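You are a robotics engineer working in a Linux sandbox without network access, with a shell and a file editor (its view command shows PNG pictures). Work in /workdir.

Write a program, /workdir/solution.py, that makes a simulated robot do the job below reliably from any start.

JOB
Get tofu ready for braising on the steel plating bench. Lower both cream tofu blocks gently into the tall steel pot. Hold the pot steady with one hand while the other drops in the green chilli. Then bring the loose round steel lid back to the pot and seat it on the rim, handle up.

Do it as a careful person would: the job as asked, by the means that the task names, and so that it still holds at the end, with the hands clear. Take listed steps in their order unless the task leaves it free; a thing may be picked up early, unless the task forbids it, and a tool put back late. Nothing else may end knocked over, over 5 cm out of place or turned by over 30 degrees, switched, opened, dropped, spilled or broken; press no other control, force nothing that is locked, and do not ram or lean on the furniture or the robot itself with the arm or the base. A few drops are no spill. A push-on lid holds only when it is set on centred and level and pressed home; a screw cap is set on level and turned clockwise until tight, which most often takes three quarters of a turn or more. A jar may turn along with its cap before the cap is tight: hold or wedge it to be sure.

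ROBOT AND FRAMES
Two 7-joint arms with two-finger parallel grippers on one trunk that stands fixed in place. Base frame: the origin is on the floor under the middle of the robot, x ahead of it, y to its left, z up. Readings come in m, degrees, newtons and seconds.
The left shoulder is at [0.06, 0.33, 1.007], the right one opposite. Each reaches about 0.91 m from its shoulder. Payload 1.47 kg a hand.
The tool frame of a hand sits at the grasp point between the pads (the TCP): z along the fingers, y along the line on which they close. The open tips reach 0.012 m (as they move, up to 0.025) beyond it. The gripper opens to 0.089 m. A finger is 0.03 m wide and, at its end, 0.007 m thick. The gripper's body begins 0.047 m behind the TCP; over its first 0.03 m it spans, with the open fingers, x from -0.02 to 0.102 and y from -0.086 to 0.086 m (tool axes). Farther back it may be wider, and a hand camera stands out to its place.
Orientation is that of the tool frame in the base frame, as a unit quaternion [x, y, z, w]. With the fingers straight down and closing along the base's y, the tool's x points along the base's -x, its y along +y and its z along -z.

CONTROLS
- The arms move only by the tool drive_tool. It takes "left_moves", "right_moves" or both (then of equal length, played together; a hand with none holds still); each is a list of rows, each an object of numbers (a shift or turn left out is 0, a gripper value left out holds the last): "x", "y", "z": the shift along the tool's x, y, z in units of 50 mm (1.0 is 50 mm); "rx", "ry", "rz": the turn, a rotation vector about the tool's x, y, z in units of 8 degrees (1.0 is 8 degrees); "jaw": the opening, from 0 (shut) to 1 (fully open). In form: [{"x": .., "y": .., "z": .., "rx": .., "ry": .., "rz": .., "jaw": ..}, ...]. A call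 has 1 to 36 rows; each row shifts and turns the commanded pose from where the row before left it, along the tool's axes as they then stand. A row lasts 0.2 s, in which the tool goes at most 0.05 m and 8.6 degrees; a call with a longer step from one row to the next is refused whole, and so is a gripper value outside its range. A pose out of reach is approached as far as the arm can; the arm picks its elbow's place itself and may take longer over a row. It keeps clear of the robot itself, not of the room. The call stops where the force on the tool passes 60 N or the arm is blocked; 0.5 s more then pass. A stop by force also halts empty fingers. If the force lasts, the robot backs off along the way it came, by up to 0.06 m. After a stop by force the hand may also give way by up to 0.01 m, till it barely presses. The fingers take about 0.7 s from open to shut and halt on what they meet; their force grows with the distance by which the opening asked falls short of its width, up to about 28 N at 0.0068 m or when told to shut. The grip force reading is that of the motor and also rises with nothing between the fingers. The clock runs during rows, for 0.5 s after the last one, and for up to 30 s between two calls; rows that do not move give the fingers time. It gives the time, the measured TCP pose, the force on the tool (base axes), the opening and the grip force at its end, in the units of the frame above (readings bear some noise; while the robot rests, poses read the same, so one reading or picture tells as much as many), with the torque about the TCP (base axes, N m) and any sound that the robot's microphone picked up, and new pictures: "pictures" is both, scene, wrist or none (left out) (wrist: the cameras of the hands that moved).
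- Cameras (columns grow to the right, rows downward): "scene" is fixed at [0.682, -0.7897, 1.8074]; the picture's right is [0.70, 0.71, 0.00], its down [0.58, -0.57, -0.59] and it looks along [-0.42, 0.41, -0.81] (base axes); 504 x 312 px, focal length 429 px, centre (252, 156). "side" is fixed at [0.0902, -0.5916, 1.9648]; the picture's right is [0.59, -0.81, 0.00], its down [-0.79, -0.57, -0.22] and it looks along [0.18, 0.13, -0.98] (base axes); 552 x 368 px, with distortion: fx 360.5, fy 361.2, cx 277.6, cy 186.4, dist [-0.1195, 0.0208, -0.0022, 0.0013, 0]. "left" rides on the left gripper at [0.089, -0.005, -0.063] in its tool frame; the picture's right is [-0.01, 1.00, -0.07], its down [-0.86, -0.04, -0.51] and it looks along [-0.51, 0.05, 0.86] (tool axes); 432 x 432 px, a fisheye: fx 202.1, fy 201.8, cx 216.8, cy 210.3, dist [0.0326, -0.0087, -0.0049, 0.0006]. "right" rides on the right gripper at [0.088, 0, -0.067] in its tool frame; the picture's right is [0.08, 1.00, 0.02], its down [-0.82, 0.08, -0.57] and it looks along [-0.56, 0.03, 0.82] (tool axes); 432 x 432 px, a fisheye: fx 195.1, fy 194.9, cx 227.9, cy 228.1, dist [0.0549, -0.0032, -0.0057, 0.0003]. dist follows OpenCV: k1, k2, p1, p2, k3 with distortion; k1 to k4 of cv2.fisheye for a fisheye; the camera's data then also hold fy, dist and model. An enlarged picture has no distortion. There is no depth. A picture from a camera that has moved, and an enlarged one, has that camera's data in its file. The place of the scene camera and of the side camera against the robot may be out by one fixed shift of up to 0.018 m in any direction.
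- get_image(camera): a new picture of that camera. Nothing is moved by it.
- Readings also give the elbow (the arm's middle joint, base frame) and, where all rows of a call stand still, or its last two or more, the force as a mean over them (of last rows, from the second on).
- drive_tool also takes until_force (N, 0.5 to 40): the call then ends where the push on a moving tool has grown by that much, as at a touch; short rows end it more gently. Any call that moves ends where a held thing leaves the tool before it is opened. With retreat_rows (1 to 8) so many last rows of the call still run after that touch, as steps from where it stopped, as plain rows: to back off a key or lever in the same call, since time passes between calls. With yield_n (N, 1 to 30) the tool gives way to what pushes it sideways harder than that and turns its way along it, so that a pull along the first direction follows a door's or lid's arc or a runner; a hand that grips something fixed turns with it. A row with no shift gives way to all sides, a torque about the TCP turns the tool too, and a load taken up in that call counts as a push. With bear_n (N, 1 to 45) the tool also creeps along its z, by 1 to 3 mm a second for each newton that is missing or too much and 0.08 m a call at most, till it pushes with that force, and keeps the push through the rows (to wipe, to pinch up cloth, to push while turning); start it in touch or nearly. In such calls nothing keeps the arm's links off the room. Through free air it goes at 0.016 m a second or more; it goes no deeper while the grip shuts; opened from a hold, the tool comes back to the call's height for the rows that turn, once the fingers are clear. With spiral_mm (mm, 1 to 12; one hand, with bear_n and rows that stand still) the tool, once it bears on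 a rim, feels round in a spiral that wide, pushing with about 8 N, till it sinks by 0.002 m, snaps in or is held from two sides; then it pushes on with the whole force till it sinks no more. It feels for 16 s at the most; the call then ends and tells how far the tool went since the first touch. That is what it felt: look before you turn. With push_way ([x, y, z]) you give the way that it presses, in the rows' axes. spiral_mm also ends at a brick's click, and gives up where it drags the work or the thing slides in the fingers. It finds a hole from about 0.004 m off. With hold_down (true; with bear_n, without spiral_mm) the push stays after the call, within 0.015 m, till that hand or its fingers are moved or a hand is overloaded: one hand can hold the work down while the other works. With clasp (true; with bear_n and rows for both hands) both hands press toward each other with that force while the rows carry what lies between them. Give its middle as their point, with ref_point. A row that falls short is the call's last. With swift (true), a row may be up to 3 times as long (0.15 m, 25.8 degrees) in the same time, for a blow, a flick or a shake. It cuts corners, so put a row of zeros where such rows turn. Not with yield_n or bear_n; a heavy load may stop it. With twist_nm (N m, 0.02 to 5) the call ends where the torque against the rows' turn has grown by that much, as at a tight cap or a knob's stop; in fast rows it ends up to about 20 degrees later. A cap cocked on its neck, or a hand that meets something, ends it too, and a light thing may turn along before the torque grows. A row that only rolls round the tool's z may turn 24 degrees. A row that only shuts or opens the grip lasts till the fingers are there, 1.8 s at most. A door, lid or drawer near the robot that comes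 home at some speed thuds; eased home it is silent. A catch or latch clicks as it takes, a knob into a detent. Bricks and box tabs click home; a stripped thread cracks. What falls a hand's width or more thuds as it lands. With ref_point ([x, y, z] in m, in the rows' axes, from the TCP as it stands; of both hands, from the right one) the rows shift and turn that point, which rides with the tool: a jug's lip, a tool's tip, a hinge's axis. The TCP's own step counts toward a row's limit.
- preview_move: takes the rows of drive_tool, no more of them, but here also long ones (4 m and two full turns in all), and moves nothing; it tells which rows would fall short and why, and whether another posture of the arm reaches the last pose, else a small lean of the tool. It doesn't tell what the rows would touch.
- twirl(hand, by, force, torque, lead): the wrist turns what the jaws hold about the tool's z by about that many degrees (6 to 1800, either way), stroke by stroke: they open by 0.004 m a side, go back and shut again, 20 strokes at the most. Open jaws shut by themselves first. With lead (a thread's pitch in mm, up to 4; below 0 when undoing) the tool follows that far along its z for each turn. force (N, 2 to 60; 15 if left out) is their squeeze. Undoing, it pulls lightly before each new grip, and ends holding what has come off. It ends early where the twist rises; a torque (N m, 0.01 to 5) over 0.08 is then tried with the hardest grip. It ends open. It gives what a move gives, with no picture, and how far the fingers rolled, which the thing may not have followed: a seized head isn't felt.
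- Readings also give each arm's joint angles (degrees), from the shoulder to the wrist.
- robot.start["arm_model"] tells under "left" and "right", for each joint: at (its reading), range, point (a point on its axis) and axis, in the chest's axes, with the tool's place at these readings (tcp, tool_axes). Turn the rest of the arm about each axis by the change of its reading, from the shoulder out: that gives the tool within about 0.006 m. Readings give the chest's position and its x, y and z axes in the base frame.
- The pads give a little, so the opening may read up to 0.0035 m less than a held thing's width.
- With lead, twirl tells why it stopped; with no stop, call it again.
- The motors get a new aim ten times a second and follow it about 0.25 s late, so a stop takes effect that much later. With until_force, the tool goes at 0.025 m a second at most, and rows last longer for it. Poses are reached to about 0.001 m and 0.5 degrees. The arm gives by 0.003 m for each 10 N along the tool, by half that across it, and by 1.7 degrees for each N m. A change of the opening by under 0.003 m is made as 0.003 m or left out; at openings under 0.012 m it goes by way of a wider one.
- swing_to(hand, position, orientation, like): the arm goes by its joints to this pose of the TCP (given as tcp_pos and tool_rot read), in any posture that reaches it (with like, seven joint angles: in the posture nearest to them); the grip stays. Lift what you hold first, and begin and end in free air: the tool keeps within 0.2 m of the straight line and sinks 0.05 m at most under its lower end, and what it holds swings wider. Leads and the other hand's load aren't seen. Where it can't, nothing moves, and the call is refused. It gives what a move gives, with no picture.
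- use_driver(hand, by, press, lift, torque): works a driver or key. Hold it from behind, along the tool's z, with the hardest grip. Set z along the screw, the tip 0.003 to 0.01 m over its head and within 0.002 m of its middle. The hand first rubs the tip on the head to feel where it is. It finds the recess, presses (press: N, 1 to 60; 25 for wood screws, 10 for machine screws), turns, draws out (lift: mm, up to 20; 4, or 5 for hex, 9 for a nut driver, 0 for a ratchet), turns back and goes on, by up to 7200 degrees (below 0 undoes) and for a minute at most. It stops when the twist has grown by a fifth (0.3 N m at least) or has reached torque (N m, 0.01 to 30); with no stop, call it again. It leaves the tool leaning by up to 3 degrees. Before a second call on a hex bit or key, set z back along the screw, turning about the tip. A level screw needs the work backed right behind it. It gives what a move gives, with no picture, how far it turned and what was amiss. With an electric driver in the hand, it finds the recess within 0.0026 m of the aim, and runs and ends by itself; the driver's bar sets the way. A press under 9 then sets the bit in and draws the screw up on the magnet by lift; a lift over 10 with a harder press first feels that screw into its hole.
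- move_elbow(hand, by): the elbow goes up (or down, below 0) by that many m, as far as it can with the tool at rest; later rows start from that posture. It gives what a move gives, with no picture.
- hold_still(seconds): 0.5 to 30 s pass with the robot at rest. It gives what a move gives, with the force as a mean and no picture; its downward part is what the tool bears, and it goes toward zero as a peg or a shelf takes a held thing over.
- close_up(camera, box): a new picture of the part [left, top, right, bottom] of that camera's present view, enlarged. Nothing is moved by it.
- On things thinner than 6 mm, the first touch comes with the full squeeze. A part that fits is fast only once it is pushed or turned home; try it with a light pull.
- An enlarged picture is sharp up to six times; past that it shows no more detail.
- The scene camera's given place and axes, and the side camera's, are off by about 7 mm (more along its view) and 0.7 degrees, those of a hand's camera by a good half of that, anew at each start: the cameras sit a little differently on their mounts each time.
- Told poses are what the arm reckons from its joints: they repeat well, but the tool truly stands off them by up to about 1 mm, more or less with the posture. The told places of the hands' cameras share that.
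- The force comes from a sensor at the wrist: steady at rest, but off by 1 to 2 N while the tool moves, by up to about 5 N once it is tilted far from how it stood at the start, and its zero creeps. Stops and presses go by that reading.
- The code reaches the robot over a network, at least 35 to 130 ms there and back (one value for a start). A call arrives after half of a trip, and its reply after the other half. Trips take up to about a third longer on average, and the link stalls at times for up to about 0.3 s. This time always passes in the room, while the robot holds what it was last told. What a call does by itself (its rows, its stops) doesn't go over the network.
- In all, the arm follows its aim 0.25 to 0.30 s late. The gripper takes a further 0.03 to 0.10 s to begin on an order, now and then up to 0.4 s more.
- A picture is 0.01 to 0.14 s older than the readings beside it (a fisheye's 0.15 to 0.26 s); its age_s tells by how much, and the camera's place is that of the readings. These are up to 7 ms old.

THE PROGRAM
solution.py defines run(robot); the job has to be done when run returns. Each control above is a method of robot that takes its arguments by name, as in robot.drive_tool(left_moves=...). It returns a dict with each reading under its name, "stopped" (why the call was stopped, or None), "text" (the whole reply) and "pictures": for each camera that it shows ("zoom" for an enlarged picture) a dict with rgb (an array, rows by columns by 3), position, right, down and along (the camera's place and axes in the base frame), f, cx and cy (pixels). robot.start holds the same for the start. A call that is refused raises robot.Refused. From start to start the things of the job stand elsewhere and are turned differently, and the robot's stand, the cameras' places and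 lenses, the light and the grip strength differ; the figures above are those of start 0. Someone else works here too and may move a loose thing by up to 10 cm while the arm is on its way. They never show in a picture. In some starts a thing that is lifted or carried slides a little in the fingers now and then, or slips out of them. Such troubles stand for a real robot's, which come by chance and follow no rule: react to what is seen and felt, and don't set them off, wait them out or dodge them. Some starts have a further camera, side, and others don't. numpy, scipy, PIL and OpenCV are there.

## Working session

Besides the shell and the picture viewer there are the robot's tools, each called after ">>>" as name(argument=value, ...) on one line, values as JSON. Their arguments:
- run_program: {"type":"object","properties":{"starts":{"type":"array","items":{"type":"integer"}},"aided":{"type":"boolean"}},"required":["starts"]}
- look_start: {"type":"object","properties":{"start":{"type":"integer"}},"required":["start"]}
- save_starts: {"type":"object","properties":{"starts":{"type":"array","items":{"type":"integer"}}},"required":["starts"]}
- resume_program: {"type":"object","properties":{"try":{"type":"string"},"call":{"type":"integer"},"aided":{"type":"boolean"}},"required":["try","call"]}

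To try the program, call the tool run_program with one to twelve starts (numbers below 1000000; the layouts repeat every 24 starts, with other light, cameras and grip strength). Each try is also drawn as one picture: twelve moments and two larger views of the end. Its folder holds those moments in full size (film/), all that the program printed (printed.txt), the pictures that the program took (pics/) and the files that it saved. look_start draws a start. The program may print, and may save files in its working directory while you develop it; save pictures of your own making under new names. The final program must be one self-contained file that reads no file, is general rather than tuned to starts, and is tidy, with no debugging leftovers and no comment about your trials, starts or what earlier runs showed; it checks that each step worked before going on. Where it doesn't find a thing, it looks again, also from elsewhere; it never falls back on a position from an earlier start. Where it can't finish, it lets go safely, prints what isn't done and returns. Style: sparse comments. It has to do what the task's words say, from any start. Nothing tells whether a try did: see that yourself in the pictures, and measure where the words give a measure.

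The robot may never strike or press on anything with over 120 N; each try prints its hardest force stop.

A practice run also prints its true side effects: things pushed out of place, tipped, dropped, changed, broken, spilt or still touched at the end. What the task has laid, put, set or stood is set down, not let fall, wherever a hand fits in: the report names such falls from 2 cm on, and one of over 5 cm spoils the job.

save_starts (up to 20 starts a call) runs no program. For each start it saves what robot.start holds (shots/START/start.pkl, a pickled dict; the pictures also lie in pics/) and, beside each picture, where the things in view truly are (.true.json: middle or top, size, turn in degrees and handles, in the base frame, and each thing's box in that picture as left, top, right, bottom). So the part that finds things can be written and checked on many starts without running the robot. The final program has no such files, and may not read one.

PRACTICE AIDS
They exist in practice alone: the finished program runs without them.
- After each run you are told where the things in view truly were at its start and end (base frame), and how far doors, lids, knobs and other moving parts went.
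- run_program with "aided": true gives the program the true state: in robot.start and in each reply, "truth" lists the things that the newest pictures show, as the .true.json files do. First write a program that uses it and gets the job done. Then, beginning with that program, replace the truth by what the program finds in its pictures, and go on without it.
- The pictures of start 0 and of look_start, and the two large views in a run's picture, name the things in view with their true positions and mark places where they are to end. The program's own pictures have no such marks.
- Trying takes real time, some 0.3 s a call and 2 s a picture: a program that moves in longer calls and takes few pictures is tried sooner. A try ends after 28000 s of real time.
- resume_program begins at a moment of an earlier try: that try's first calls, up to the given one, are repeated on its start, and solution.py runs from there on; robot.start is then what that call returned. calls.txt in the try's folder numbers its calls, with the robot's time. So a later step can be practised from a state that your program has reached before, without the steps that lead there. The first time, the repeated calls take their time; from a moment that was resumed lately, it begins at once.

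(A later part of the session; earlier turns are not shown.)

```bash
cd /workdir && cat src/10_base.py src/15_hand.py src/50_arm.py
```

```text
"""Tofu into the pot, the chilli in while the pot is held, the lid on top.

The hand is too wide to reach the pot's floor with a block that lies flat, so each
block is first stood on its end and then taken by its thin sides.
"""
import collections
import contextlib
import functools
import heapq
import itertools
from dataclasses import dataclass, replace

import cv2
import numpy as np
from numpy.linalg import inv
from scipy import ndimage, optimize
from scipy.spatial.transform import Rotation

UP = np.array([0.0, 0.0, 1.0])


class Trouble(Exception):
    """A step went wrong in a way that a fresh look and another try may mend."""


class Dropped(Trouble):
    """What a hand held has left it."""


class Blocked(Trouble):
    """There is no room or no way for a move."""


class Lost(Trouble):
    """A thing can't be found anywhere on the bench."""


def norm(v):
    return np.sqrt(np.einsum("...i,...i", v, v))


def unit(v):
    return v / np.maximum(norm(v)[..., None], 1e-12)


def heading(yaw):
    a = np.radians(yaw)
    return np.stack([np.cos(a), np.sin(a), np.zeros_like(a)], axis=-1)


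def azimuth(v):
    return np.degrees(np.arctan2(v[..., 1], v[..., 0]))


def wrap(angle, period=360):
    return (angle + period / 2) % period - period / 2


def at_height(p, z):
    return np.array([p[0], p[1], z])


def turn(rotvec):
    return Rotation.from_rotvec(rotvec).as_matrix()


def rotvec(R):
    return Rotation.from_matrix(R).as_rotvec()


def pointing_down(yaw, tilt=0.0, roll=0.0):
    """Tool axes with the camera's side toward yaw; a positive tilt lifts that side."""
    angles = np.stack(np.broadcast_arrays(yaw, np.negative(tilt), np.add(roll, 180)), -1)
    return Rotation.from_euler("ZYX", angles, degrees=True).as_matrix()


def frame(p=(0, 0, 0), R=np.eye(3)):
    p = np.asarray(p, float)
    T = np.zeros(np.broadcast_shapes(p.shape[:-1], R.shape[:-2]) + (4, 4))
    T[..., :3, :3], T[..., :3, 3], T[..., 3, 3] = R, p, 1
    return T


def raised(T, by):
    return frame(by * UP) @ T


def carried(T, points):
    return points @ T[..., :3, :3].swapaxes(-1, -2) + T[..., None, :3, 3]


def straight(start, goal, step):
    twist = rotvec(start[:3, :3].T @ goal[:3, :3])
    shift = goal[:3, 3] - start[:3, 3]
    share = np.linspace(0, 1, int(max(norm(shift), 0.2 * norm(twist)) / step) + 2)[1:, None]
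    return frame(start[:3, 3] + share * shift, start[:3, :3] @ turn(share * twist))


def xyz(x, y, z):
    return np.stack(np.broadcast_arrays(x, y, z), -1).astype(float)


def choices(*values):
    """Every combination, as one array for each list of values."""
    return [a.ravel() for a in np.meshgrid(*values, indexing="ij")]


def ranked(cost, penalty, batch=120):
    """(total, index) by rising cost plus penalty; penalties are worked out only as far as needed."""
    order, ready = [k for k in np.argsort(cost) if np.isfinite(cost[k])], []
    for start in range(0, len(order), batch):
        some = np.array(order[start:start + batch])
        while ready and ready[0][0] <= cost[some[0]] + 0.05:
            yield heapq.heappop(ready)
        for total, k in zip(cost[some] + penalty(some), some):
            if np.isfinite(total):
                heapq.heappush(ready, (total, k))
    yield from sorted(ready)


def few(options, count, purpose):
    options = list(itertools.islice(options, count))
    if not options:
        raise Blocked(f"there is no room to {purpose}")
    return options


def in_turn(*penalties):
    """The sum of penalties, each asked only about what the earlier ones let pass."""
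    def total(some):
        sums = np.zeros(len(some))
        for penalty in penalties:
            open_ = np.isfinite(sums)
            if open_.any():
                sums[open_] += penalty(some[open_])
        return sums
    return total


# ---------------------------------------------------------------- the robot's shape

def tip_reach(gap):
    """How far the fingertips stand beyond the TCP at this opening."""
    return np.sqrt(0.055**2 - (gap / 2 - 0.009)**2) - 0.030


def hand_boxes(gap):
    """The hand as boxes in tool axes: pads, fingers, knuckles, body, then camera and fittings."""
    g, tip = gap / 2, tip_reach(gap)
    knuckle = 0.057 + 0.35 * gap
    boxes = []
    for side in (1, -1):
        for x, y, z in [(0.016, (g, g + 0.007), (tip - 0.042, tip)),
                        (0.010, (g, g + 0.015), (tip - 0.056, tip - 0.008)),
                        (0.014, (g, knuckle), (-0.090, tip - 0.050))]:
            y = sorted(side * np.array(y))
            boxes.append(([-x, y[0], z[0]], [x, y[1], z[1]]))
    boxes += [([-0.034, -0.054, -0.160], [0.034, 0.054, -0.048]),
              ([0.072, -0.021, -0.108], [0.113, 0.021, -0.062]),
              ([0.034, -0.008, -0.142], [0.098, 0.008, -0.100]),
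              ([-0.059, -0.022, -0.127], [-0.034, 0.022, -0.084]),
              ([-0.042, -0.057, -0.185], [0.042, 0.042, -0.160])]
    return np.array(boxes)


@functools.lru_cache(maxsize=None)
def hand_points(gap):
    points = []
    for low, high in hand_boxes(gap):
        counts = np.maximum(np.round((high - low) / (0.009 if high[2] > 0 else 0.022)).astype(int) + 1, 2)
        grid = np.stack(choices(*map(np.linspace, low, high, counts)), -1)
        points.append(grid[box_distance(grid, low, high) > -1e-6])
    return np.vstack(points)


def box_distance(points, low, high):
    d = np.maximum(low - points, points - high)
    return norm(np.maximum(d, 0)) + np.minimum(d.max(-1), 0)


class Chain:
    """An arm's joints, for many postures at once."""
    STRETCH = 0.649
    BALLS = np.array([0.045] * 3 + [0.05] * 2 + [0.055] * 6 + [0.07] * 7)

    def __init__(self, start, hand):
        model = start["arm_model"][hand]
        chest, axes = np.array(start["chest position"]), np.array(start["chest axes"])
        self.at, (self.low, self.high) = np.radians(model["at"]), np.radians(model["range"]).T
        self.points, self.axes = chest + np.array(model["point"]) @ axes, unit(np.array(model["axis"]) @ axes)
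        self.tool = frame(chest + np.array(model["tcp"]) @ axes, turn(rotvec((np.array(model["tool_axes"]) @ axes).T)))
        self.shoulder = self.points[0]
        self.outward = np.sign(self.shoulder[1])

    def forward(self, q):
        T, points, axes = np.tile(np.eye(4), (len(q), 1, 1)), [], []
        for point, axis, angle in zip(self.points, self.axes, (q - self.at).T):
            points.append(T[:, :3, :3] @ point + T[:, :3, 3])
            axes.append(T[:, :3, :3] @ axis)
            R = turn(np.outer(angle, axis))
            T = T @ frame(point - R @ point, R)
        return T @ self.tool, np.stack(points, 1), np.stack(axes, 1)

    def improve(self, q, poses, pull=0.0):
        """One step toward the poses; pull draws the elbow up. Also gives the miss before the step."""
        T, points, axes = self.forward(q)
        miss = np.c_[poses[:, :3, 3] - T[:, :3, 3], 0.25 * rotvec(poses[:, :3, :3] @ T[:, :3, :3].swapaxes(1, 2))]
        Jt = np.concatenate([np.cross(axes, T[:, None, :3, 3] - points), 0.25 * axes], axis=2)
        J, drift = Jt.swapaxes(1, 2), (-pull * q * [0, 0, 0.6, 0, 0.1, 0, 0])[..., None]
        step = (drift + Jt @ np.linalg.solve(J @ Jt + 1e-4 * np.eye(6), miss[..., None] - J @ drift))[..., 0]
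        return q + step * np.minimum(1, 0.4 / (np.abs(step).max(1, keepdims=True) + 1e-9)), norm(miss)

    def solve(self, poses):
        """Postures with the elbow up for these poses, and by how much each misses."""
        q = np.tile([0, 0.1, 0, 1.4, 0, 1.3, 0], (len(poses), 1))
        q[:, 0] = np.radians(azimuth(poses[:, :3, 3] - 0.25 * poses[:, :3, 2] - self.shoulder)) * self.axes[0, 2]
        T, _, axes = self.forward(q)
        q[:, 6] = (rotvec(poses[:, :3, :3] @ T[:, :3, :3].swapaxes(1, 2)) * axes[:, 6]).sum(1)
        for i in range(23):
            q, miss = self.improve(q, poses, i < 16)
            q[:, 6] = wrap(q[:, 6], 2 * np.pi)
        return q, miss

    def track(self, q, path):
        """The postures along a path that begins at q, or None if the arm can't follow it."""
        postures = [q[None]]
        for pose in path[:, None]:
            q = postures[-1]
            for _ in range(6):
                q, miss = self.improve(q, pose)
                if miss < 0.001:
                    break
            if miss > 0.001 or (q < self.low + 0.03).any() or (q > self.high - 0.03).any():
                return None
            postures.append(q)
        return np.vstack(postures[1:])

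    def strain(self, q, miss):
        """0 for an easy posture, more near a limit, infinite where the arm can't."""
        slack = np.degrees(np.minimum(q - self.low, self.high - q).min(1))
        spare = self.STRETCH - norm(self.forward(q)[1][:, 5] - self.shoulder)
        cramp = np.clip(np.abs(q[:, 4]) - 1.0, 0, None)
        return np.where(miss < 0.001, tight(slack, 4, 35) / 2 + tight(spare, 0.004, 0.04) / 2 + cramp, np.inf)

    def balls(self, q):
        """Centres of the balls that cover wrist, forearm, upper arm and column."""
        T, points, axes = self.forward(q)
        shoulder, elbow, wrist = points[:, 0], points[:, 3], points[:, 5]
        out = 0.04 * self.outward * axes[:, 5]
        centres = [T[:, :3, 3] - d * T[:, :3, 2] for d in (0.19, 0.23, 0.27)] + [wrist, wrist + out]
        centres += [elbow + t * (wrist - elbow) + side for t in (0.25, 0.5, 0.75) for side in (0, out)]
        centres += [shoulder + t * (elbow - shoulder) for t in (0.33, 0.66, 1)]
        centres += [shoulder + s * 0.03 * axes[:, 1] for s in (1, -1)] + [shoulder - d * UP for d in (0.08, 0.16)]
        return np.stack(centres, 1)


def tight(room, least, ample):
    """A penalty that is 0 with ample room, 2 with the least that will do, and infinite below that."""
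    return np.where(room >= least, 2 * np.clip((ample - room) / (ample - least), 0, 1)**2, np.inf)


@dataclass
class ArmShape:
    """An arm as an obstacle for the other one, with the margin that the robot keeps."""
    pose: np.ndarray
    gap: float
    centres: np.ndarray

    def distance(self, points):
        local = carried(inv(self.pose), points)
        parts = [box_distance(local, low, high) for low, high in hand_boxes(self.gap)]
        parts += [norm(points - centre) - radius for centre, radius in zip(self.centres, Chain.BALLS)]
        return np.min(parts, axis=0) - 0.015


# ---------------------------------------------------------------- moving an arm

class Arm:
    """One arm: where it may go among the things of the room, and going there."""

    def __init__(self, room, name):
        self.room, self.name = room, name
        self.chain = Chain(room.robot.start, name)
        self.held, self.load, self.origin, self.other = {}, None, None, None
        self.failed = []

    def read(self, key):
        return np.array(self.room.latest[f"{self.name}_{key}"], float)

    @property
    def pose(self):
        return frame(self.read("tcp_pos"), Rotation.from_quat(self.read("tool_rot")).as_matrix())

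    @property
    def joints(self):
        return np.radians(self.read("joint angles"))

    @property
    def gap(self):
        return float(np.clip(self.read("finger_gap"), 0, 0.089))

    def take(self, *things):
        self.held = {thing: inv(self.pose) @ thing.pose for thing in things}
        self.load = carried(inv(self.pose), np.vstack([thing.body() for thing in things]))

    def leave(self):
        """Notes that what the hand held now lies below it."""
        for thing, relative in self.held.items():
            now = self.pose @ relative
            thing.foot, thing.yaw = at_height(now[:3, 3], self.room.height), azimuth(now[:3, 0])
        self.held, self.load = {}, None

    def grips_something(self):
        return self.gap > 0.002 and self.read("finger_force") > 0.7

    def check_grip(self):
        if not self.grips_something():
            self.leave()
            raise Dropped(f"the {self.name} hand is empty")

    def shape(self, pose=None, gap=None):
        if pose is None:
            return ArmShape(self.pose, self.gap, self.chain.balls(self.joints[None])[0])
        return ArmShape(pose, gap, self.chain.balls(self.chain.solve(pose[None])[0])[0])

    def obstacles(self, *skip):
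        return [thing for thing in self.room.things() if thing not in skip] + [self.other.shape()]

    def hand_room(self, poses, gap, obstacles, load=None):
        """The least distance of the hand and its load from the obstacles and the bench, at each pose."""
        local = hand_points(round(gap, 3))
        points = carried(poses, local if load is None else np.vstack([local, load]))
        room = np.min([norm(points[..., :2] - self.chain.shoulder[:2]) - 0.09, norm(points[..., :2]) - 0.06], axis=0)
        for thing in obstacles:
            near = thing.distance(carried(poses, -0.08 * UP[None]))[:, 0] < (0.2 if load is None else 0.35)
            room[near] = np.minimum(room[near], thing.distance(points[near]))
        slim = np.r_[local[:, 2] > -0.02, np.ones(points.shape[1] - len(local), bool)]
        return (np.minimum(room, points[..., 2] - self.room.height + 0.02 * slim) - 0.002 * ~slim).min(1)

    def arm_room(self, q, obstacles):
        centres = self.chain.balls(q)[:, :-4]
        room = [thing.distance(centres) for thing in obstacles] + [centres[..., 2] - self.room.height]
        return (np.min(room, axis=0) - Chain.BALLS[:-4]).min(1)

    def penalty(self, poses, gap, obstacles, lift=0.05, load=None):
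        """How awkward each pose is, together with the pose that much above it."""
        def posture(some, by):
            q, miss = self.chain.solve(raised(poses[some], by))
            return (self.chain.strain(q, miss) + tight(self.arm_room(q, obstacles), 0.008, 0.04)) / 2

        again = sum((norm((poses - pose)[:, :3, 3]) < 0.07) & (np.abs(poses - pose).max((1, 2)) < 0.15) for pose in self.failed)
        return again + in_turn(lambda some: tight(self.hand_room(poses[some], gap, obstacles, load), 0.002, 0.02),
                               lambda some: posture(some, 0), lambda some: posture(some, lift))(np.arange(len(poses)))

    def route(self, start, joints, goal, gap, step=0.045):
        """Poses, one for each row, that lead up, across and down to goal."""
        centre, obstacles = at_height(self.chain.shoulder, 0), self.obstacles()
        a, b = start[:3, 3] - centre, goal[:3, 3] - centre
        change = Rotation.from_matrix(goal[:3, :3] @ start[:3, :3].T).as_quat()
        short = wrap(2 * np.arctan2(change[2], change[3]), 2 * np.pi)
        ends = self.hand_room(np.stack([start, goal]), gap, obstacles, self.load) - 0.003
        tops = np.r_[max(a[2], b[2]) + np.arange(0, 0.33, 0.04), (a[2] + b[2]) / 2, min(a[2], b[2])]
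        shapes = [(0, 1, 0.02), (0.2, 1, 0.02), (0, 0.8, 0.02), (0.3, 0.7, 0.015), (0, 1, 0.008), (0.4, 0.6, 0.008)]
        for (first, last, margin), top, spin in itertools.product(shapes, tops, [short, short - np.copysign(2 * np.pi, short)]):
            lean = rotvec(start[:3, :3].T @ turn(-spin * UP) @ goal[:3, :3])
            share, z, need = [], [], []
            for s0, s1, z0, z1, room in [(0, first, a[2], top, ends[0]), (first, last, top, top, margin),
                                         (last, 1, top, b[2], ends[1])]:
                n = int(np.ceil(max(np.hypot((s1 - s0) * 1.1 * norm((b - a)[:2]), z1 - z0) / step,
                                    (s1 - s0) * np.degrees(np.hypot(spin, norm(lean))) / 7.5)))
                share, z = np.r_[share, np.linspace(s0, s1, n + 1)[1:]], np.r_[z, np.linspace(z0, z1, n + 1)[1:]]
                need += [min(room, margin)] * n
            radius = norm(a[:2]) + share * (norm(b[:2]) - norm(a[:2]))
            way = heading(azimuth(a) + share * wrap(azimuth(b) - azimuth(a)))
            path = frame(centre + radius[:, None] * way + np.outer(z, UP),
                         turn(np.outer(share * spin, UP)) @ start[:3, :3] @ turn(np.outer(share, lean)))
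            if (self.hand_room(path, gap, obstacles, self.load) < need).any():
                continue
            q = self.chain.track(joints, path)
            if q is not None and self.arm_room(q, obstacles).min() > 0:
                return path
        return None

    def follow(self, path, gap=None, **options):
        """Drives through the poses; True if a touch ended it."""
        rows, last = [], self.pose
        for pose in path:
            step = inv(last) @ pose
            twist = rotvec(step[:3, :3])
            n = int(max(norm(step[:3, 3]) / 0.049, np.degrees(norm(twist)) / 8.4)) + 1
            for i in range(n):
                values = np.r_[step[:3, 3] @ turn(twist * i / n) / 0.05, np.degrees(twist) / 8] / n
                rows.append(dict(zip(("x", "y", "z", "rx", "ry", "rz"), values.tolist())))
            last = pose
        if gap is not None:
            rows[0]["jaw"] = min(gap / 0.089, 1)
        for first in range(0, len(rows), 36):
            stopped = self.room.call("drive_tool", **{f"{self.name}_moves": rows[first:first + 36]}, **options)["stopped"]
            if stopped and "left the tool" in stopped:
                self.leave()
                raise Dropped(f"the {self.name} hand lost what it held")
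            if stopped and "as was asked" not in stopped:
                raise Trouble(stopped)
            if stopped:
                return True
        return False

    def miss(self, goal):
        step = inv(self.pose) @ goal
        return norm(step[:3, 3]) + 0.1 * norm(rotvec(step[:3, :3]))

    def move(self, goal, step=0.03, **options):
        """Goes straight to goal; True if a touch ended it."""
        touched = self.follow(straight(self.pose, goal, step), **options)
        if not touched and self.miss(goal) > 0.015:
            raise Trouble(f"the {self.name} arm fell short")
        return touched

    def feel(self, goal, force):
        """Creeps toward goal; True if something pushes back before it gets there."""
        rest = self.read("ft_force")
        for _ in range(5):
            if not self.move(goal, 0.004, until_force=force):
                return False
            if norm(self.read("ft_force") - rest) > 0.6 * force:
                break
        return True

    def jaw(self, *gaps):
        self.room.call("drive_tool", **{f"{self.name}_moves": [{"jaw": min(gap / 0.089, 1)} for gap in gaps]})

    def squeeze(self, gaps, firm):
        """Tries each gap until the fingers press that firmly. They make no small steps, so they open before each."""
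        for gap in gaps:
            self.jaw(min(self.gap, gap + 0.002) + 0.0045, gap)
            if self.read("finger_force") > firm:
                return

    def swing(self, goal, joints=None):
        """Goes by the joints, as a rule into the posture with the elbow up; only for free air."""
        like = np.degrees(self.chain.solve(goal[None])[0][0] if joints is None else joints)
        try:
            self.room.call("swing_to", hand=self.name, position=goal[:3, 3].tolist(), like=like.tolist(),
                           orientation=Rotation.from_matrix(goal[:3, :3]).as_quat().tolist())
        except self.room.robot.Refused:
            return False
        return self.miss(goal) < 0.01

    def travel(self, *goals, gap=None, step=None):
        """Goes to the first of the goals to which there is a way, and gives its number."""
        step = step or (0.025 if self.held else 0.045)
        if self.miss(goals[0]) < 0.002:
            self.follow(goals[:1], gap)
            return 0
        for attempt in range(2):
            for k, goal in enumerate(goals):
                path = self.route(self.pose, self.joints, goal, max(self.gap, gap or 0), step)
                if path is not None:
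                    self.follow(path, gap)
                    if self.miss(goal) < 0.008:
                        return k
            if self.held or attempt:
                break
            self.unwind(goals[0])
        self.failed += goals
        raise Blocked(f"the {self.name} arm found no way")

    def high_poses(self, near):
        """Poses in free air above near, the most alike first."""
        inward, upright = choices(np.arange(0, 0.3, 0.04), [0, 0.5, 1])
        way = unit(at_height(near[:3, 3] - self.chain.shoulder, 0))
        poses = frame(at_height(near[:3, 3], self.room.height + 0.36) - np.outer(inward, way),
                      turn(np.outer(upright, np.cross(near[:3, 2], -UP))) @ near[:3, :3])
        found = ranked(5 * inward + upright / 2, lambda some: self.penalty(poses[some], self.gap, self.obstacles(), 0))
        return [poses[k] for _, k in found]

    def unwind(self, goal):
        """Rises into free air and there takes a posture from which goal is easy to reach."""
        here = self.pose
        top = self.room.height + 0.36
        if here[2, 3] < top - 0.03:
            lifts = raised(here, np.arange(0.02, top - here[2, 3], 0.02)[:, None])
            self.follow([*lifts[self.chain.solve(lifts)[1] < 0.001], *self.high_poses(here)[:1]] or lifts)
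        if self.pose[2, 3] < top - 0.08:
            return
        for pose in self.high_poses(goal)[:10]:
            back = self.chain.track(self.chain.solve(goal[None])[0][0], straight(goal, pose, 0.02))
            if back is not None and self.route(pose, back[-1], goal, self.gap) is not None and self.swing(pose, back[-1]):
                return

    @property
    def rest(self):
        return frame(self.chain.shoulder + [0.27, 0, 0.24], pointing_down(10 * self.chain.outward))

    def park(self):
        if self.miss(self.rest) > 0.01 and not (self.pose[2, 3] > self.room.height + 0.33 and self.swing(self.rest)):
            self.travel(self.rest)

    def withdraw(self, opening):
        self.jaw(opening)
        self.move(self.pose @ frame(-0.06 * UP), 0.015)
        self.park()
```

```bash
cd /workdir && cat src/60_room.py src/70_grips.py
```

```text
# ---------------------------------------------------------------- keeping track of the room

class Room:
    """What the robot knows of the bench and the things on it. The near hand's camera does the looking."""

    def __init__(self, robot):
        self.robot, self.latest = robot, robot.start
        self.near, self.far = Arm(self, "right"), Arm(self, "left")
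        self.near.other, self.far.other = self.far, self.near
        self.mount = np.zeros(6)
        self.height = self.bench = self.pot = self.lid = self.chilli = self.tongs = None
        self.blocks = []
        self.sides = itertools.cycle((50, -50))

    def call(self, control, **arguments):
        self.latest = {**self.latest, **getattr(self.robot, control)(**arguments)}
        return self.latest

    def things(self):
        return [thing for thing in (self.bench, self.pot, self.lid, self.chilli, self.tongs, *self.blocks)
                if thing and thing not in self.near.held]

    def cover(self, thing):
        """What may hide a thing from the camera."""
        return None if thing is self.pot or thing.foot[2] > self.height + 0.1 else self.pot

    def snap(self, target, half):
        """The whole picture, and an enlarged one of what lies within half of target."""
        arm = self.near
        self.call("hold_still", seconds=0.5)
        wide = View(self.call("get_image", camera=arm.name)["pictures"][arm.name], arm.pose, arm.gap, arm.load)
        size = len(wide.rgb)
        reach = int(min(wide.f[0] * np.arctan2(half, norm(target - wide.position)), 0.34 * size))
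        u, v = np.clip(wide.project(target), reach, size - reach).astype(int).tolist()
        zoom = self.call("close_up", camera=arm.name, box=[u - reach, v - reach, u + reach, v + reach])["pictures"]["zoom"]
        return [wide.correct(self.mount), View(zoom, arm.pose, arm.gap, arm.load).correct(self.mount)]

    def lookouts(self, target, above, yaw, tilt):
        """Poses from which the camera looks down on target, the best first. A load stays over the bare bench."""
        arm = self.near
        outward = azimuth(target - arm.chain.shoulder)
        yaws, tilts, back, aside = choices(outward + np.arange(-150, 151, 15), [0, 15, 30, 45], np.arange(0, 0.33, 0.03),
                                           [0.03, 0.06, 0.09] if arm.held else [0])
        R = pointing_down(yaws, tilts)
        eyes = at_height(target, self.height + above) - np.outer(back, heading(outward)) - aside[:, None] * heading(yaws)
        poses = frame(eyes - R @ [0.088, 0, -0.065], R)
        sight = np.einsum("ni,nij->nj", unit(target - eyes), R)
        cost = 12 * back + np.abs(wrap(yaws - yaw)) / 120 + np.abs(tilts - tilt) / 40
        cost[(sight[:, 0] < -0.55) | (sight[:, 0] > 0.15) | (np.abs(sight[:, 1]) > 0.5)] = np.inf
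        if arm.held:
            cost += tight(norm((poses[:, :3, 3] - target)[:, :2]), 0.11, 0.15) + tight(self.bench.room(poses[:, :3, 3]), 0, 0.08)
        obstacles = arm.obstacles()
        found = ranked(cost, in_turn(
            lambda some: tight(arm.hand_room(poses[some], arm.gap, obstacles, arm.load), 0.025, 0.04),
            lambda some: arm.penalty(poses[some], arm.gap, obstacles, 0, arm.load)))
        return (poses[k] for _, k in found)

    def look(self, target, above, half, yaw=None):
        arm = self.near
        yaw = azimuth(arm.pose[:3, 1]) + 90 if yaw is None else yaw
        poses = few(self.lookouts(target, above, yaw, 15), 16, "look from")[::3]
        if not arm.held and abs(arm.joints[2]) > 0.9:
            arm.unwind(poses[0])
        arm.travel(*poses)
        return self.snap(target, half)

    def survey(self):
        """Finds the pot in the first pictures, then looks along the bench on both sides of it."""
        hands = {arm.name: arm.pose for arm in (self.near, self.far)}
        guesses = pot_guesses([View(picture, hands.get(name)) for name, picture in self.robot.start["pictures"].items()])
        safe = min(pose[2, 3] for pose in hands.values()) - 0.42
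        for attempt in range(5):
            guess = guesses[0]
            self.near, self.far = sorted((self.near, self.far), key=lambda arm: norm(arm.chain.shoulder - guess.foot))
            self.height = max(guess.foot[2], min(safe, guess.foot[2] + 0.04))
            self.far.park()
            views = self.sweep(guess.foot)
            found = [pair for z in np.arange(-0.075, 0.08, 0.015)
                     for pair in find(Pot(), views[::2], guess.foot + z * UP, 0.2, count=1, rise=0.006)]
            pot, score = max(found, key=lambda pair: pair[1])
            if score < 0.25:
                guesses.append(guesses.pop(0))
                continue
            self.pot, self.height, guesses[0] = pot, pot.foot[2], pot
            close = self.take_stock(views)
            unmoved = all(self.agrees(thing, views, 0.4, 0.02) for thing in close)
            if attempt > 1 or (unmoved and not any(self.lacks(view, pot) for view in views[::2])):
                return self.measure(views, close)
        raise Lost("the pot is nowhere to be seen")

    def sweep(self, centre):
        views = []
        for along, yaw, tilt in [(-0.3, 20, 30), (-0.15, 100, 0), (0, -110, 30), (0.15, -30, 0), (0.3, 70, 15)]:
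            target = at_height(centre - self.near.chain.outward * along * heading(azimuth(centre) + 90), self.height)
            poses = self.lookouts(target, 0.46, azimuth(target - self.near.chain.shoulder) + yaw, tilt)
            if any(self.near.swing(pose) for pose in itertools.islice(poses, 4)):
                views += self.snap(target, 0.36)
        self.mount = calibrate(views)
        return [view.correct(self.mount) for view in views]

    def take_stock(self, views):
        """Finds every thing. Gives, for each, the pictures that showed it from close by."""
        foot = self.pot.foot
        tongs, score = find(Tongs(), views, foot, 0.62, self.pot, 2)[0]
        self.tongs = tongs if score > Tongs.SURE else None
        self.blocks, self.chilli, self.lid = [Block(foot), Block(foot)], Chilli(foot), Lid(foot)
        close = {thing: self.seek(thing, views) for thing in (*self.blocks, self.chilli, self.lid)}
        return {**close, self.pot: self.locate(self.pot)}

    def measure(self, views, close):
        """Maps the bench, feels its height, and fits the things' places and sizes to that."""
        views = views + [view for pair in close.values() for view in pair]
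        self.mount = calibrate(views)
        views = [view.correct(self.mount) for view in views]
        small = [thing for thing in (self.chilli, self.tongs, *self.blocks) if thing]
        self.bench = Bench(views, self.pot, self.lid, small)
        self.touch_bench()
        for thing in (self.pot, self.lid, *small):
            thing.foot = at_height(thing.foot, self.height)
            its_views, cover = close.get(thing, views)[1:], self.cover(thing)
            sized = fit(thing, its_views, cover, grow=0.02)[0]
            thing.become(sized if abs(sized.scale - 1) > 0.025 else fit(thing, its_views, cover)[0])

    def spots(self, centre, half, room, skip=()):
        """Places on the bench with that much free room around them."""
        spots = level_grid(at_height(centre, self.height), half, 0.025).reshape(-1, 3)
        spots = spots[self.free(spots, skip) >= room]
        return spots[np.argsort(norm(spots - centre))]

    def free(self, points, skip=()):
        loose = [thing.distance(points) for thing in self.things() if thing is not self.bench and thing not in skip]
        return np.min([self.bench.room(points), *loose], axis=0)

    def touch_bench(self):
        arm = self.near
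        centre = (self.pot.foot + self.blocks[0].foot + self.blocks[1].foot) / 3
        spots = self.spots(centre, 0.35, 0.04)
        k, yaw = choices(np.arange(len(spots)), np.arange(0, 360, 30))
        poses = frame(spots[k] + tip_reach(0.02) * UP, pointing_down(yaw))
        cost = 4 * norm(spots[k] - centre) + tight(self.free(spots[k]), 0.04, 0.07)
        for _, best in ranked(cost, lambda some: arm.penalty(poses[some], 0.02, arm.obstacles())):
            arm.travel(raised(poses[best], 0.05), gap=0.02)
            arm.move(raised(poses[best], 0.015))
            touched = arm.feel(raised(poses[best], -0.015), 4)
            height = arm.pose[2, 3] - tip_reach(0.02)
            arm.move(raised(poses[best], 0.05))
            if touched and abs(height - self.height) < 0.01:
                self.height = height
            return

    def inspect(self, thing, yaw):
        return self.look(thing.middle, 0.39 if self.near.held else 0.32 if self.cover(thing) else 0.44, 0.17, yaw)

    def locate(self, thing, yaw=None):
        """Looks at a thing afresh and notes where it is now. Gives the pictures that showed it."""
        outward = azimuth(thing.foot - self.near.chain.shoulder)
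        ways, wides = [yaw, outward + 60, outward - 60], []
        for _ in range(4):
            before = thing.foot
            views = self.inspect(thing, ways[len(wides) % 3])
            if not self.spot(thing, views[1:], 0.13):
                wides.append(views[0])
            elif norm(thing.foot - before) < 0.04:
                self.glance(views[0], thing)
                return views
        return self.seek(thing, wides or views)

    def leads(self, thing, views):
        """Where a thing may be: by these pictures first, then by new ones from all along the bench."""
        yield from self.sightings(thing, views, thing.foot, 0.6, 6)[:3]
        shoulder = self.near.chain.shoulder
        for aside in (20, -20, 0, 45, -45, 70, -70):
            with contextlib.suppress(Blocked):
                place = at_height(shoulder + 0.48 * heading(azimuth(thing.foot - shoulder) + aside), self.height)
                yield from self.sightings(thing, self.look(place, 0.42, 0.31)[1:], place, 0.28, 4)[:2]

    def seek(self, thing, views):
        """Checks the leads from close by until one is sure, or else takes the best. Gives its pictures."""
        checked, best = [], (0.7, None, None)
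        for _, guess in self.leads(thing, views):
            if any(norm(guess.foot - place) < 0.03 for place in checked):
                continue
            checked.append(guess.foot)
            with contextlib.suppress(Blocked):
                pair = self.inspect(guess, azimuth(guess.foot - self.near.chain.shoulder) + next(self.sides))
                for sureness, seen in self.sightings(thing, pair[1:], guess.foot, 0.04, 1):
                    if sureness > best[0]:
                        best = sureness, seen, pair
            if best[0] > 1:
                break
        if best[1] is None:
            raise Lost(f"the {thing.NAME} is nowhere to be seen")
        thing.become(best[1])
        return best[2]

    def sightings(self, thing, views, centre, half, count):
        """(sureness, look-alike), the surest first. 1 is sure, and being at the thing's last place adds to it."""
        twins = [block for block in self.blocks if block is not thing] if isinstance(thing, Block) else []
        found = []
        for seen, score in find(thing, views, centre, half, self.cover(thing), count):
            moved = norm(seen.foot - thing.foot)
            on_bench = self.bench is None or self.bench.room(seen.foot) > 0 or moved < 0.13
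            if on_bench and all(norm(seen.foot - twin.foot) > 0.038 for twin in twins):
                found.append((score / thing.SURE + 0.3 * (moved < 0.02), seen))
        return sorted(found, key=lambda pair: -pair[0])

    def spot(self, thing, views, half):
        """Moves a thing to where the pictures show it; False if they don't."""
        found = self.sightings(thing, views, thing.foot, half, 2)
        sure = bool(found) and found[0][0] > 1
        if sure:
            thing.become(found[0][1])
        return sure

    def agrees(self, thing, views, share, within=0.008):
        """Whether the pictures show a thing where it is believed to be."""
        seen, score = fit(thing, views, self.cover(thing), shift=0.002)
        return score > share * thing.SURE and norm(seen.foot - thing.foot) < within

    def lacks(self, view, thing):
        """Whether a picture shows the thing's place without the thing."""
        shown = view.sees(thing.place(thing.outline()[:, :3]), self.cover(thing))
        return shown.mean() > 0.7 and not self.agrees(thing, [view], 0.7, 0.025)

    def glance(self, view, *known):
        """Notices other things that are plainly no longer where they were; True if there are any."""
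        moved = False
        for thing in self.things():
            if thing not in (self.bench, *known) and norm((thing.middle - view.position)[:2]) < 0.33:
                before = thing.foot
                if self.lacks(view, thing) and self.spot(thing, [view], 0.13):
                    moved |= norm(thing.foot - before) > 0.02
        return moved

# ---------------------------------------------------------------- picking and placing

@dataclass
class Grip:
    cost: float
    pose: np.ndarray
    width: float
    opening: float


def fingertips(tips, R, width):
    return frame(tips - tip_reach(width) * R[..., 2], R)


def low_tips(tilt, roll=0.0, opening=0.0):
    """The height of the fingertips' middle at which their lowest corner just clears the bench."""
    return 0.003 + 0.016 * np.abs(np.sin(np.radians(tilt))) + (opening / 2 + 0.007) * np.abs(np.sin(np.radians(roll)))


def grips(arm, thing, poses, cost, width, slacks=(0.014, 0.007)):
    """The grips that fit, the best first. The poses are in the thing's frame."""
    poses, obstacles = thing.pose @ poses, arm.obstacles(thing)

    def with_slack(slack):
        found = ranked(cost + 80 * (slacks[0] - slack), lambda some: arm.penalty(poses[some], width + slack, obstacles))
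        return (Grip(total, poses[k], width, width + slack) for total, k in found)

    return heapq.merge(*map(with_slack, slacks), key=lambda grip: grip.cost)


def pick(room, thing, grip, gaps=None, firm=3.3):
    """Takes hold of a thing after a last look; softly, if there are gaps to try."""
    arm = room.near
    arm.origin = grip
    arm.travel(raised(grip.pose, 0.06), gap=grip.opening)
    wide, zoom = room.snap(grip.pose[:3, 3], 0.09)
    if not room.agrees(thing, [zoom], 0.6) or room.glance(wide, thing):
        raise Trouble(f"the {thing.NAME} or something near it has moved")
    arm.move(raised(grip.pose, 0.035))
    if arm.feel(grip.pose, 4) and arm.miss(grip.pose) > 0.005:
        raise Trouble(f"the fingers met something above the {thing.NAME}")
    if gaps is None:
        arm.jaw(0.0)
    else:
        arm.squeeze(gaps, firm)
    if not arm.grips_something():
        arm.jaw(grip.opening)
        raise Trouble(f"the fingers missed the {thing.NAME}")
    arm.take(thing)


def lift(arm):
    arm.move(raised(arm.pose, 0.045), 0.012)
    arm.check_grip()


def let_go(arm, opening, rise=0.06):
    arm.leave()
    arm.jaw(opening)
    arm.move(raised(arm.pose, rise), 0.02)


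def set_down(arm, poses, opening, force=1.5):
    """Puts the load down at the first of the poses that the arm gets to, and gives its number."""
    k = arm.travel(*[raised(pose, 0.04) for pose in poses])
    arm.check_grip()
    arm.feel(raised(poses[k], -0.008), force)
    let_go(arm, opening)
    return k


def clear_hands(room):
    """Takes the far hand away, and puts back what the near one holds."""
    near, far = room.near, room.far
    with contextlib.suppress(Trouble):
        if far.miss(far.rest) > 0.01:
            far.withdraw(0.045)
    with contextlib.suppress(Trouble):
        if near.held:
            set_down(near, [near.origin.pose], near.origin.opening)
    with contextlib.suppress(Trouble):
        if not near.held and near.pose[2, 3] < room.height + 0.22:
            let_go(near, near.gap + 0.004, room.height + 0.23 - near.pose[2, 3])


@contextlib.contextmanager
def recovering(room):
    try:
        yield
    except Lost:
        raise
    except Trouble as trouble:
        print(f"Trying again, since {trouble}.")
        clear_hands(room)
        if room.near.origin:
            room.near.failed.append(room.near.origin.pose)


def over_rim(room, pose):
    return raised(pose, room.pot.rim[2] + 0.025 - carried(pose, room.near.load)[:, 2].min())


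def hover_over_pot(room, plan):
    """Brings the load over the rim above one of the planned poses, looking until the pot is surely below."""
    arm, pot = room.near, room.pot
    for _ in range(4):
        poses, before = plan(), pot.foot
        hovers = [over_rim(room, pose) for pose in poses]
        k = arm.travel(*hovers)
        arm.check_grip()
        if not room.spot(pot, room.snap(pot.rim, 0.2), 0.13):
            room.locate(pot)
        elif norm(pot.foot - before) < 0.012:
            arm.move(frame(pot.foot - before) @ hovers[k])
            return frame(pot.foot - before) @ poses[k]
    raise Trouble("the pot keeps moving")


def landed_in_pot(room, thing, shown):
    """Whether a thing that left the hand over the pot is in it: shown by a picture, or else nowhere around it."""
    pot = room.pot
    if norm(thing.foot - pot.foot) > Pot.RADIUS + 0.02:
        return False
    room.locate(pot)
    if shown(room.snap(pot.foot, 0.1)[1]):
        return True
    try:
        room.locate(thing)
    except Lost:
        return True
    return False
```

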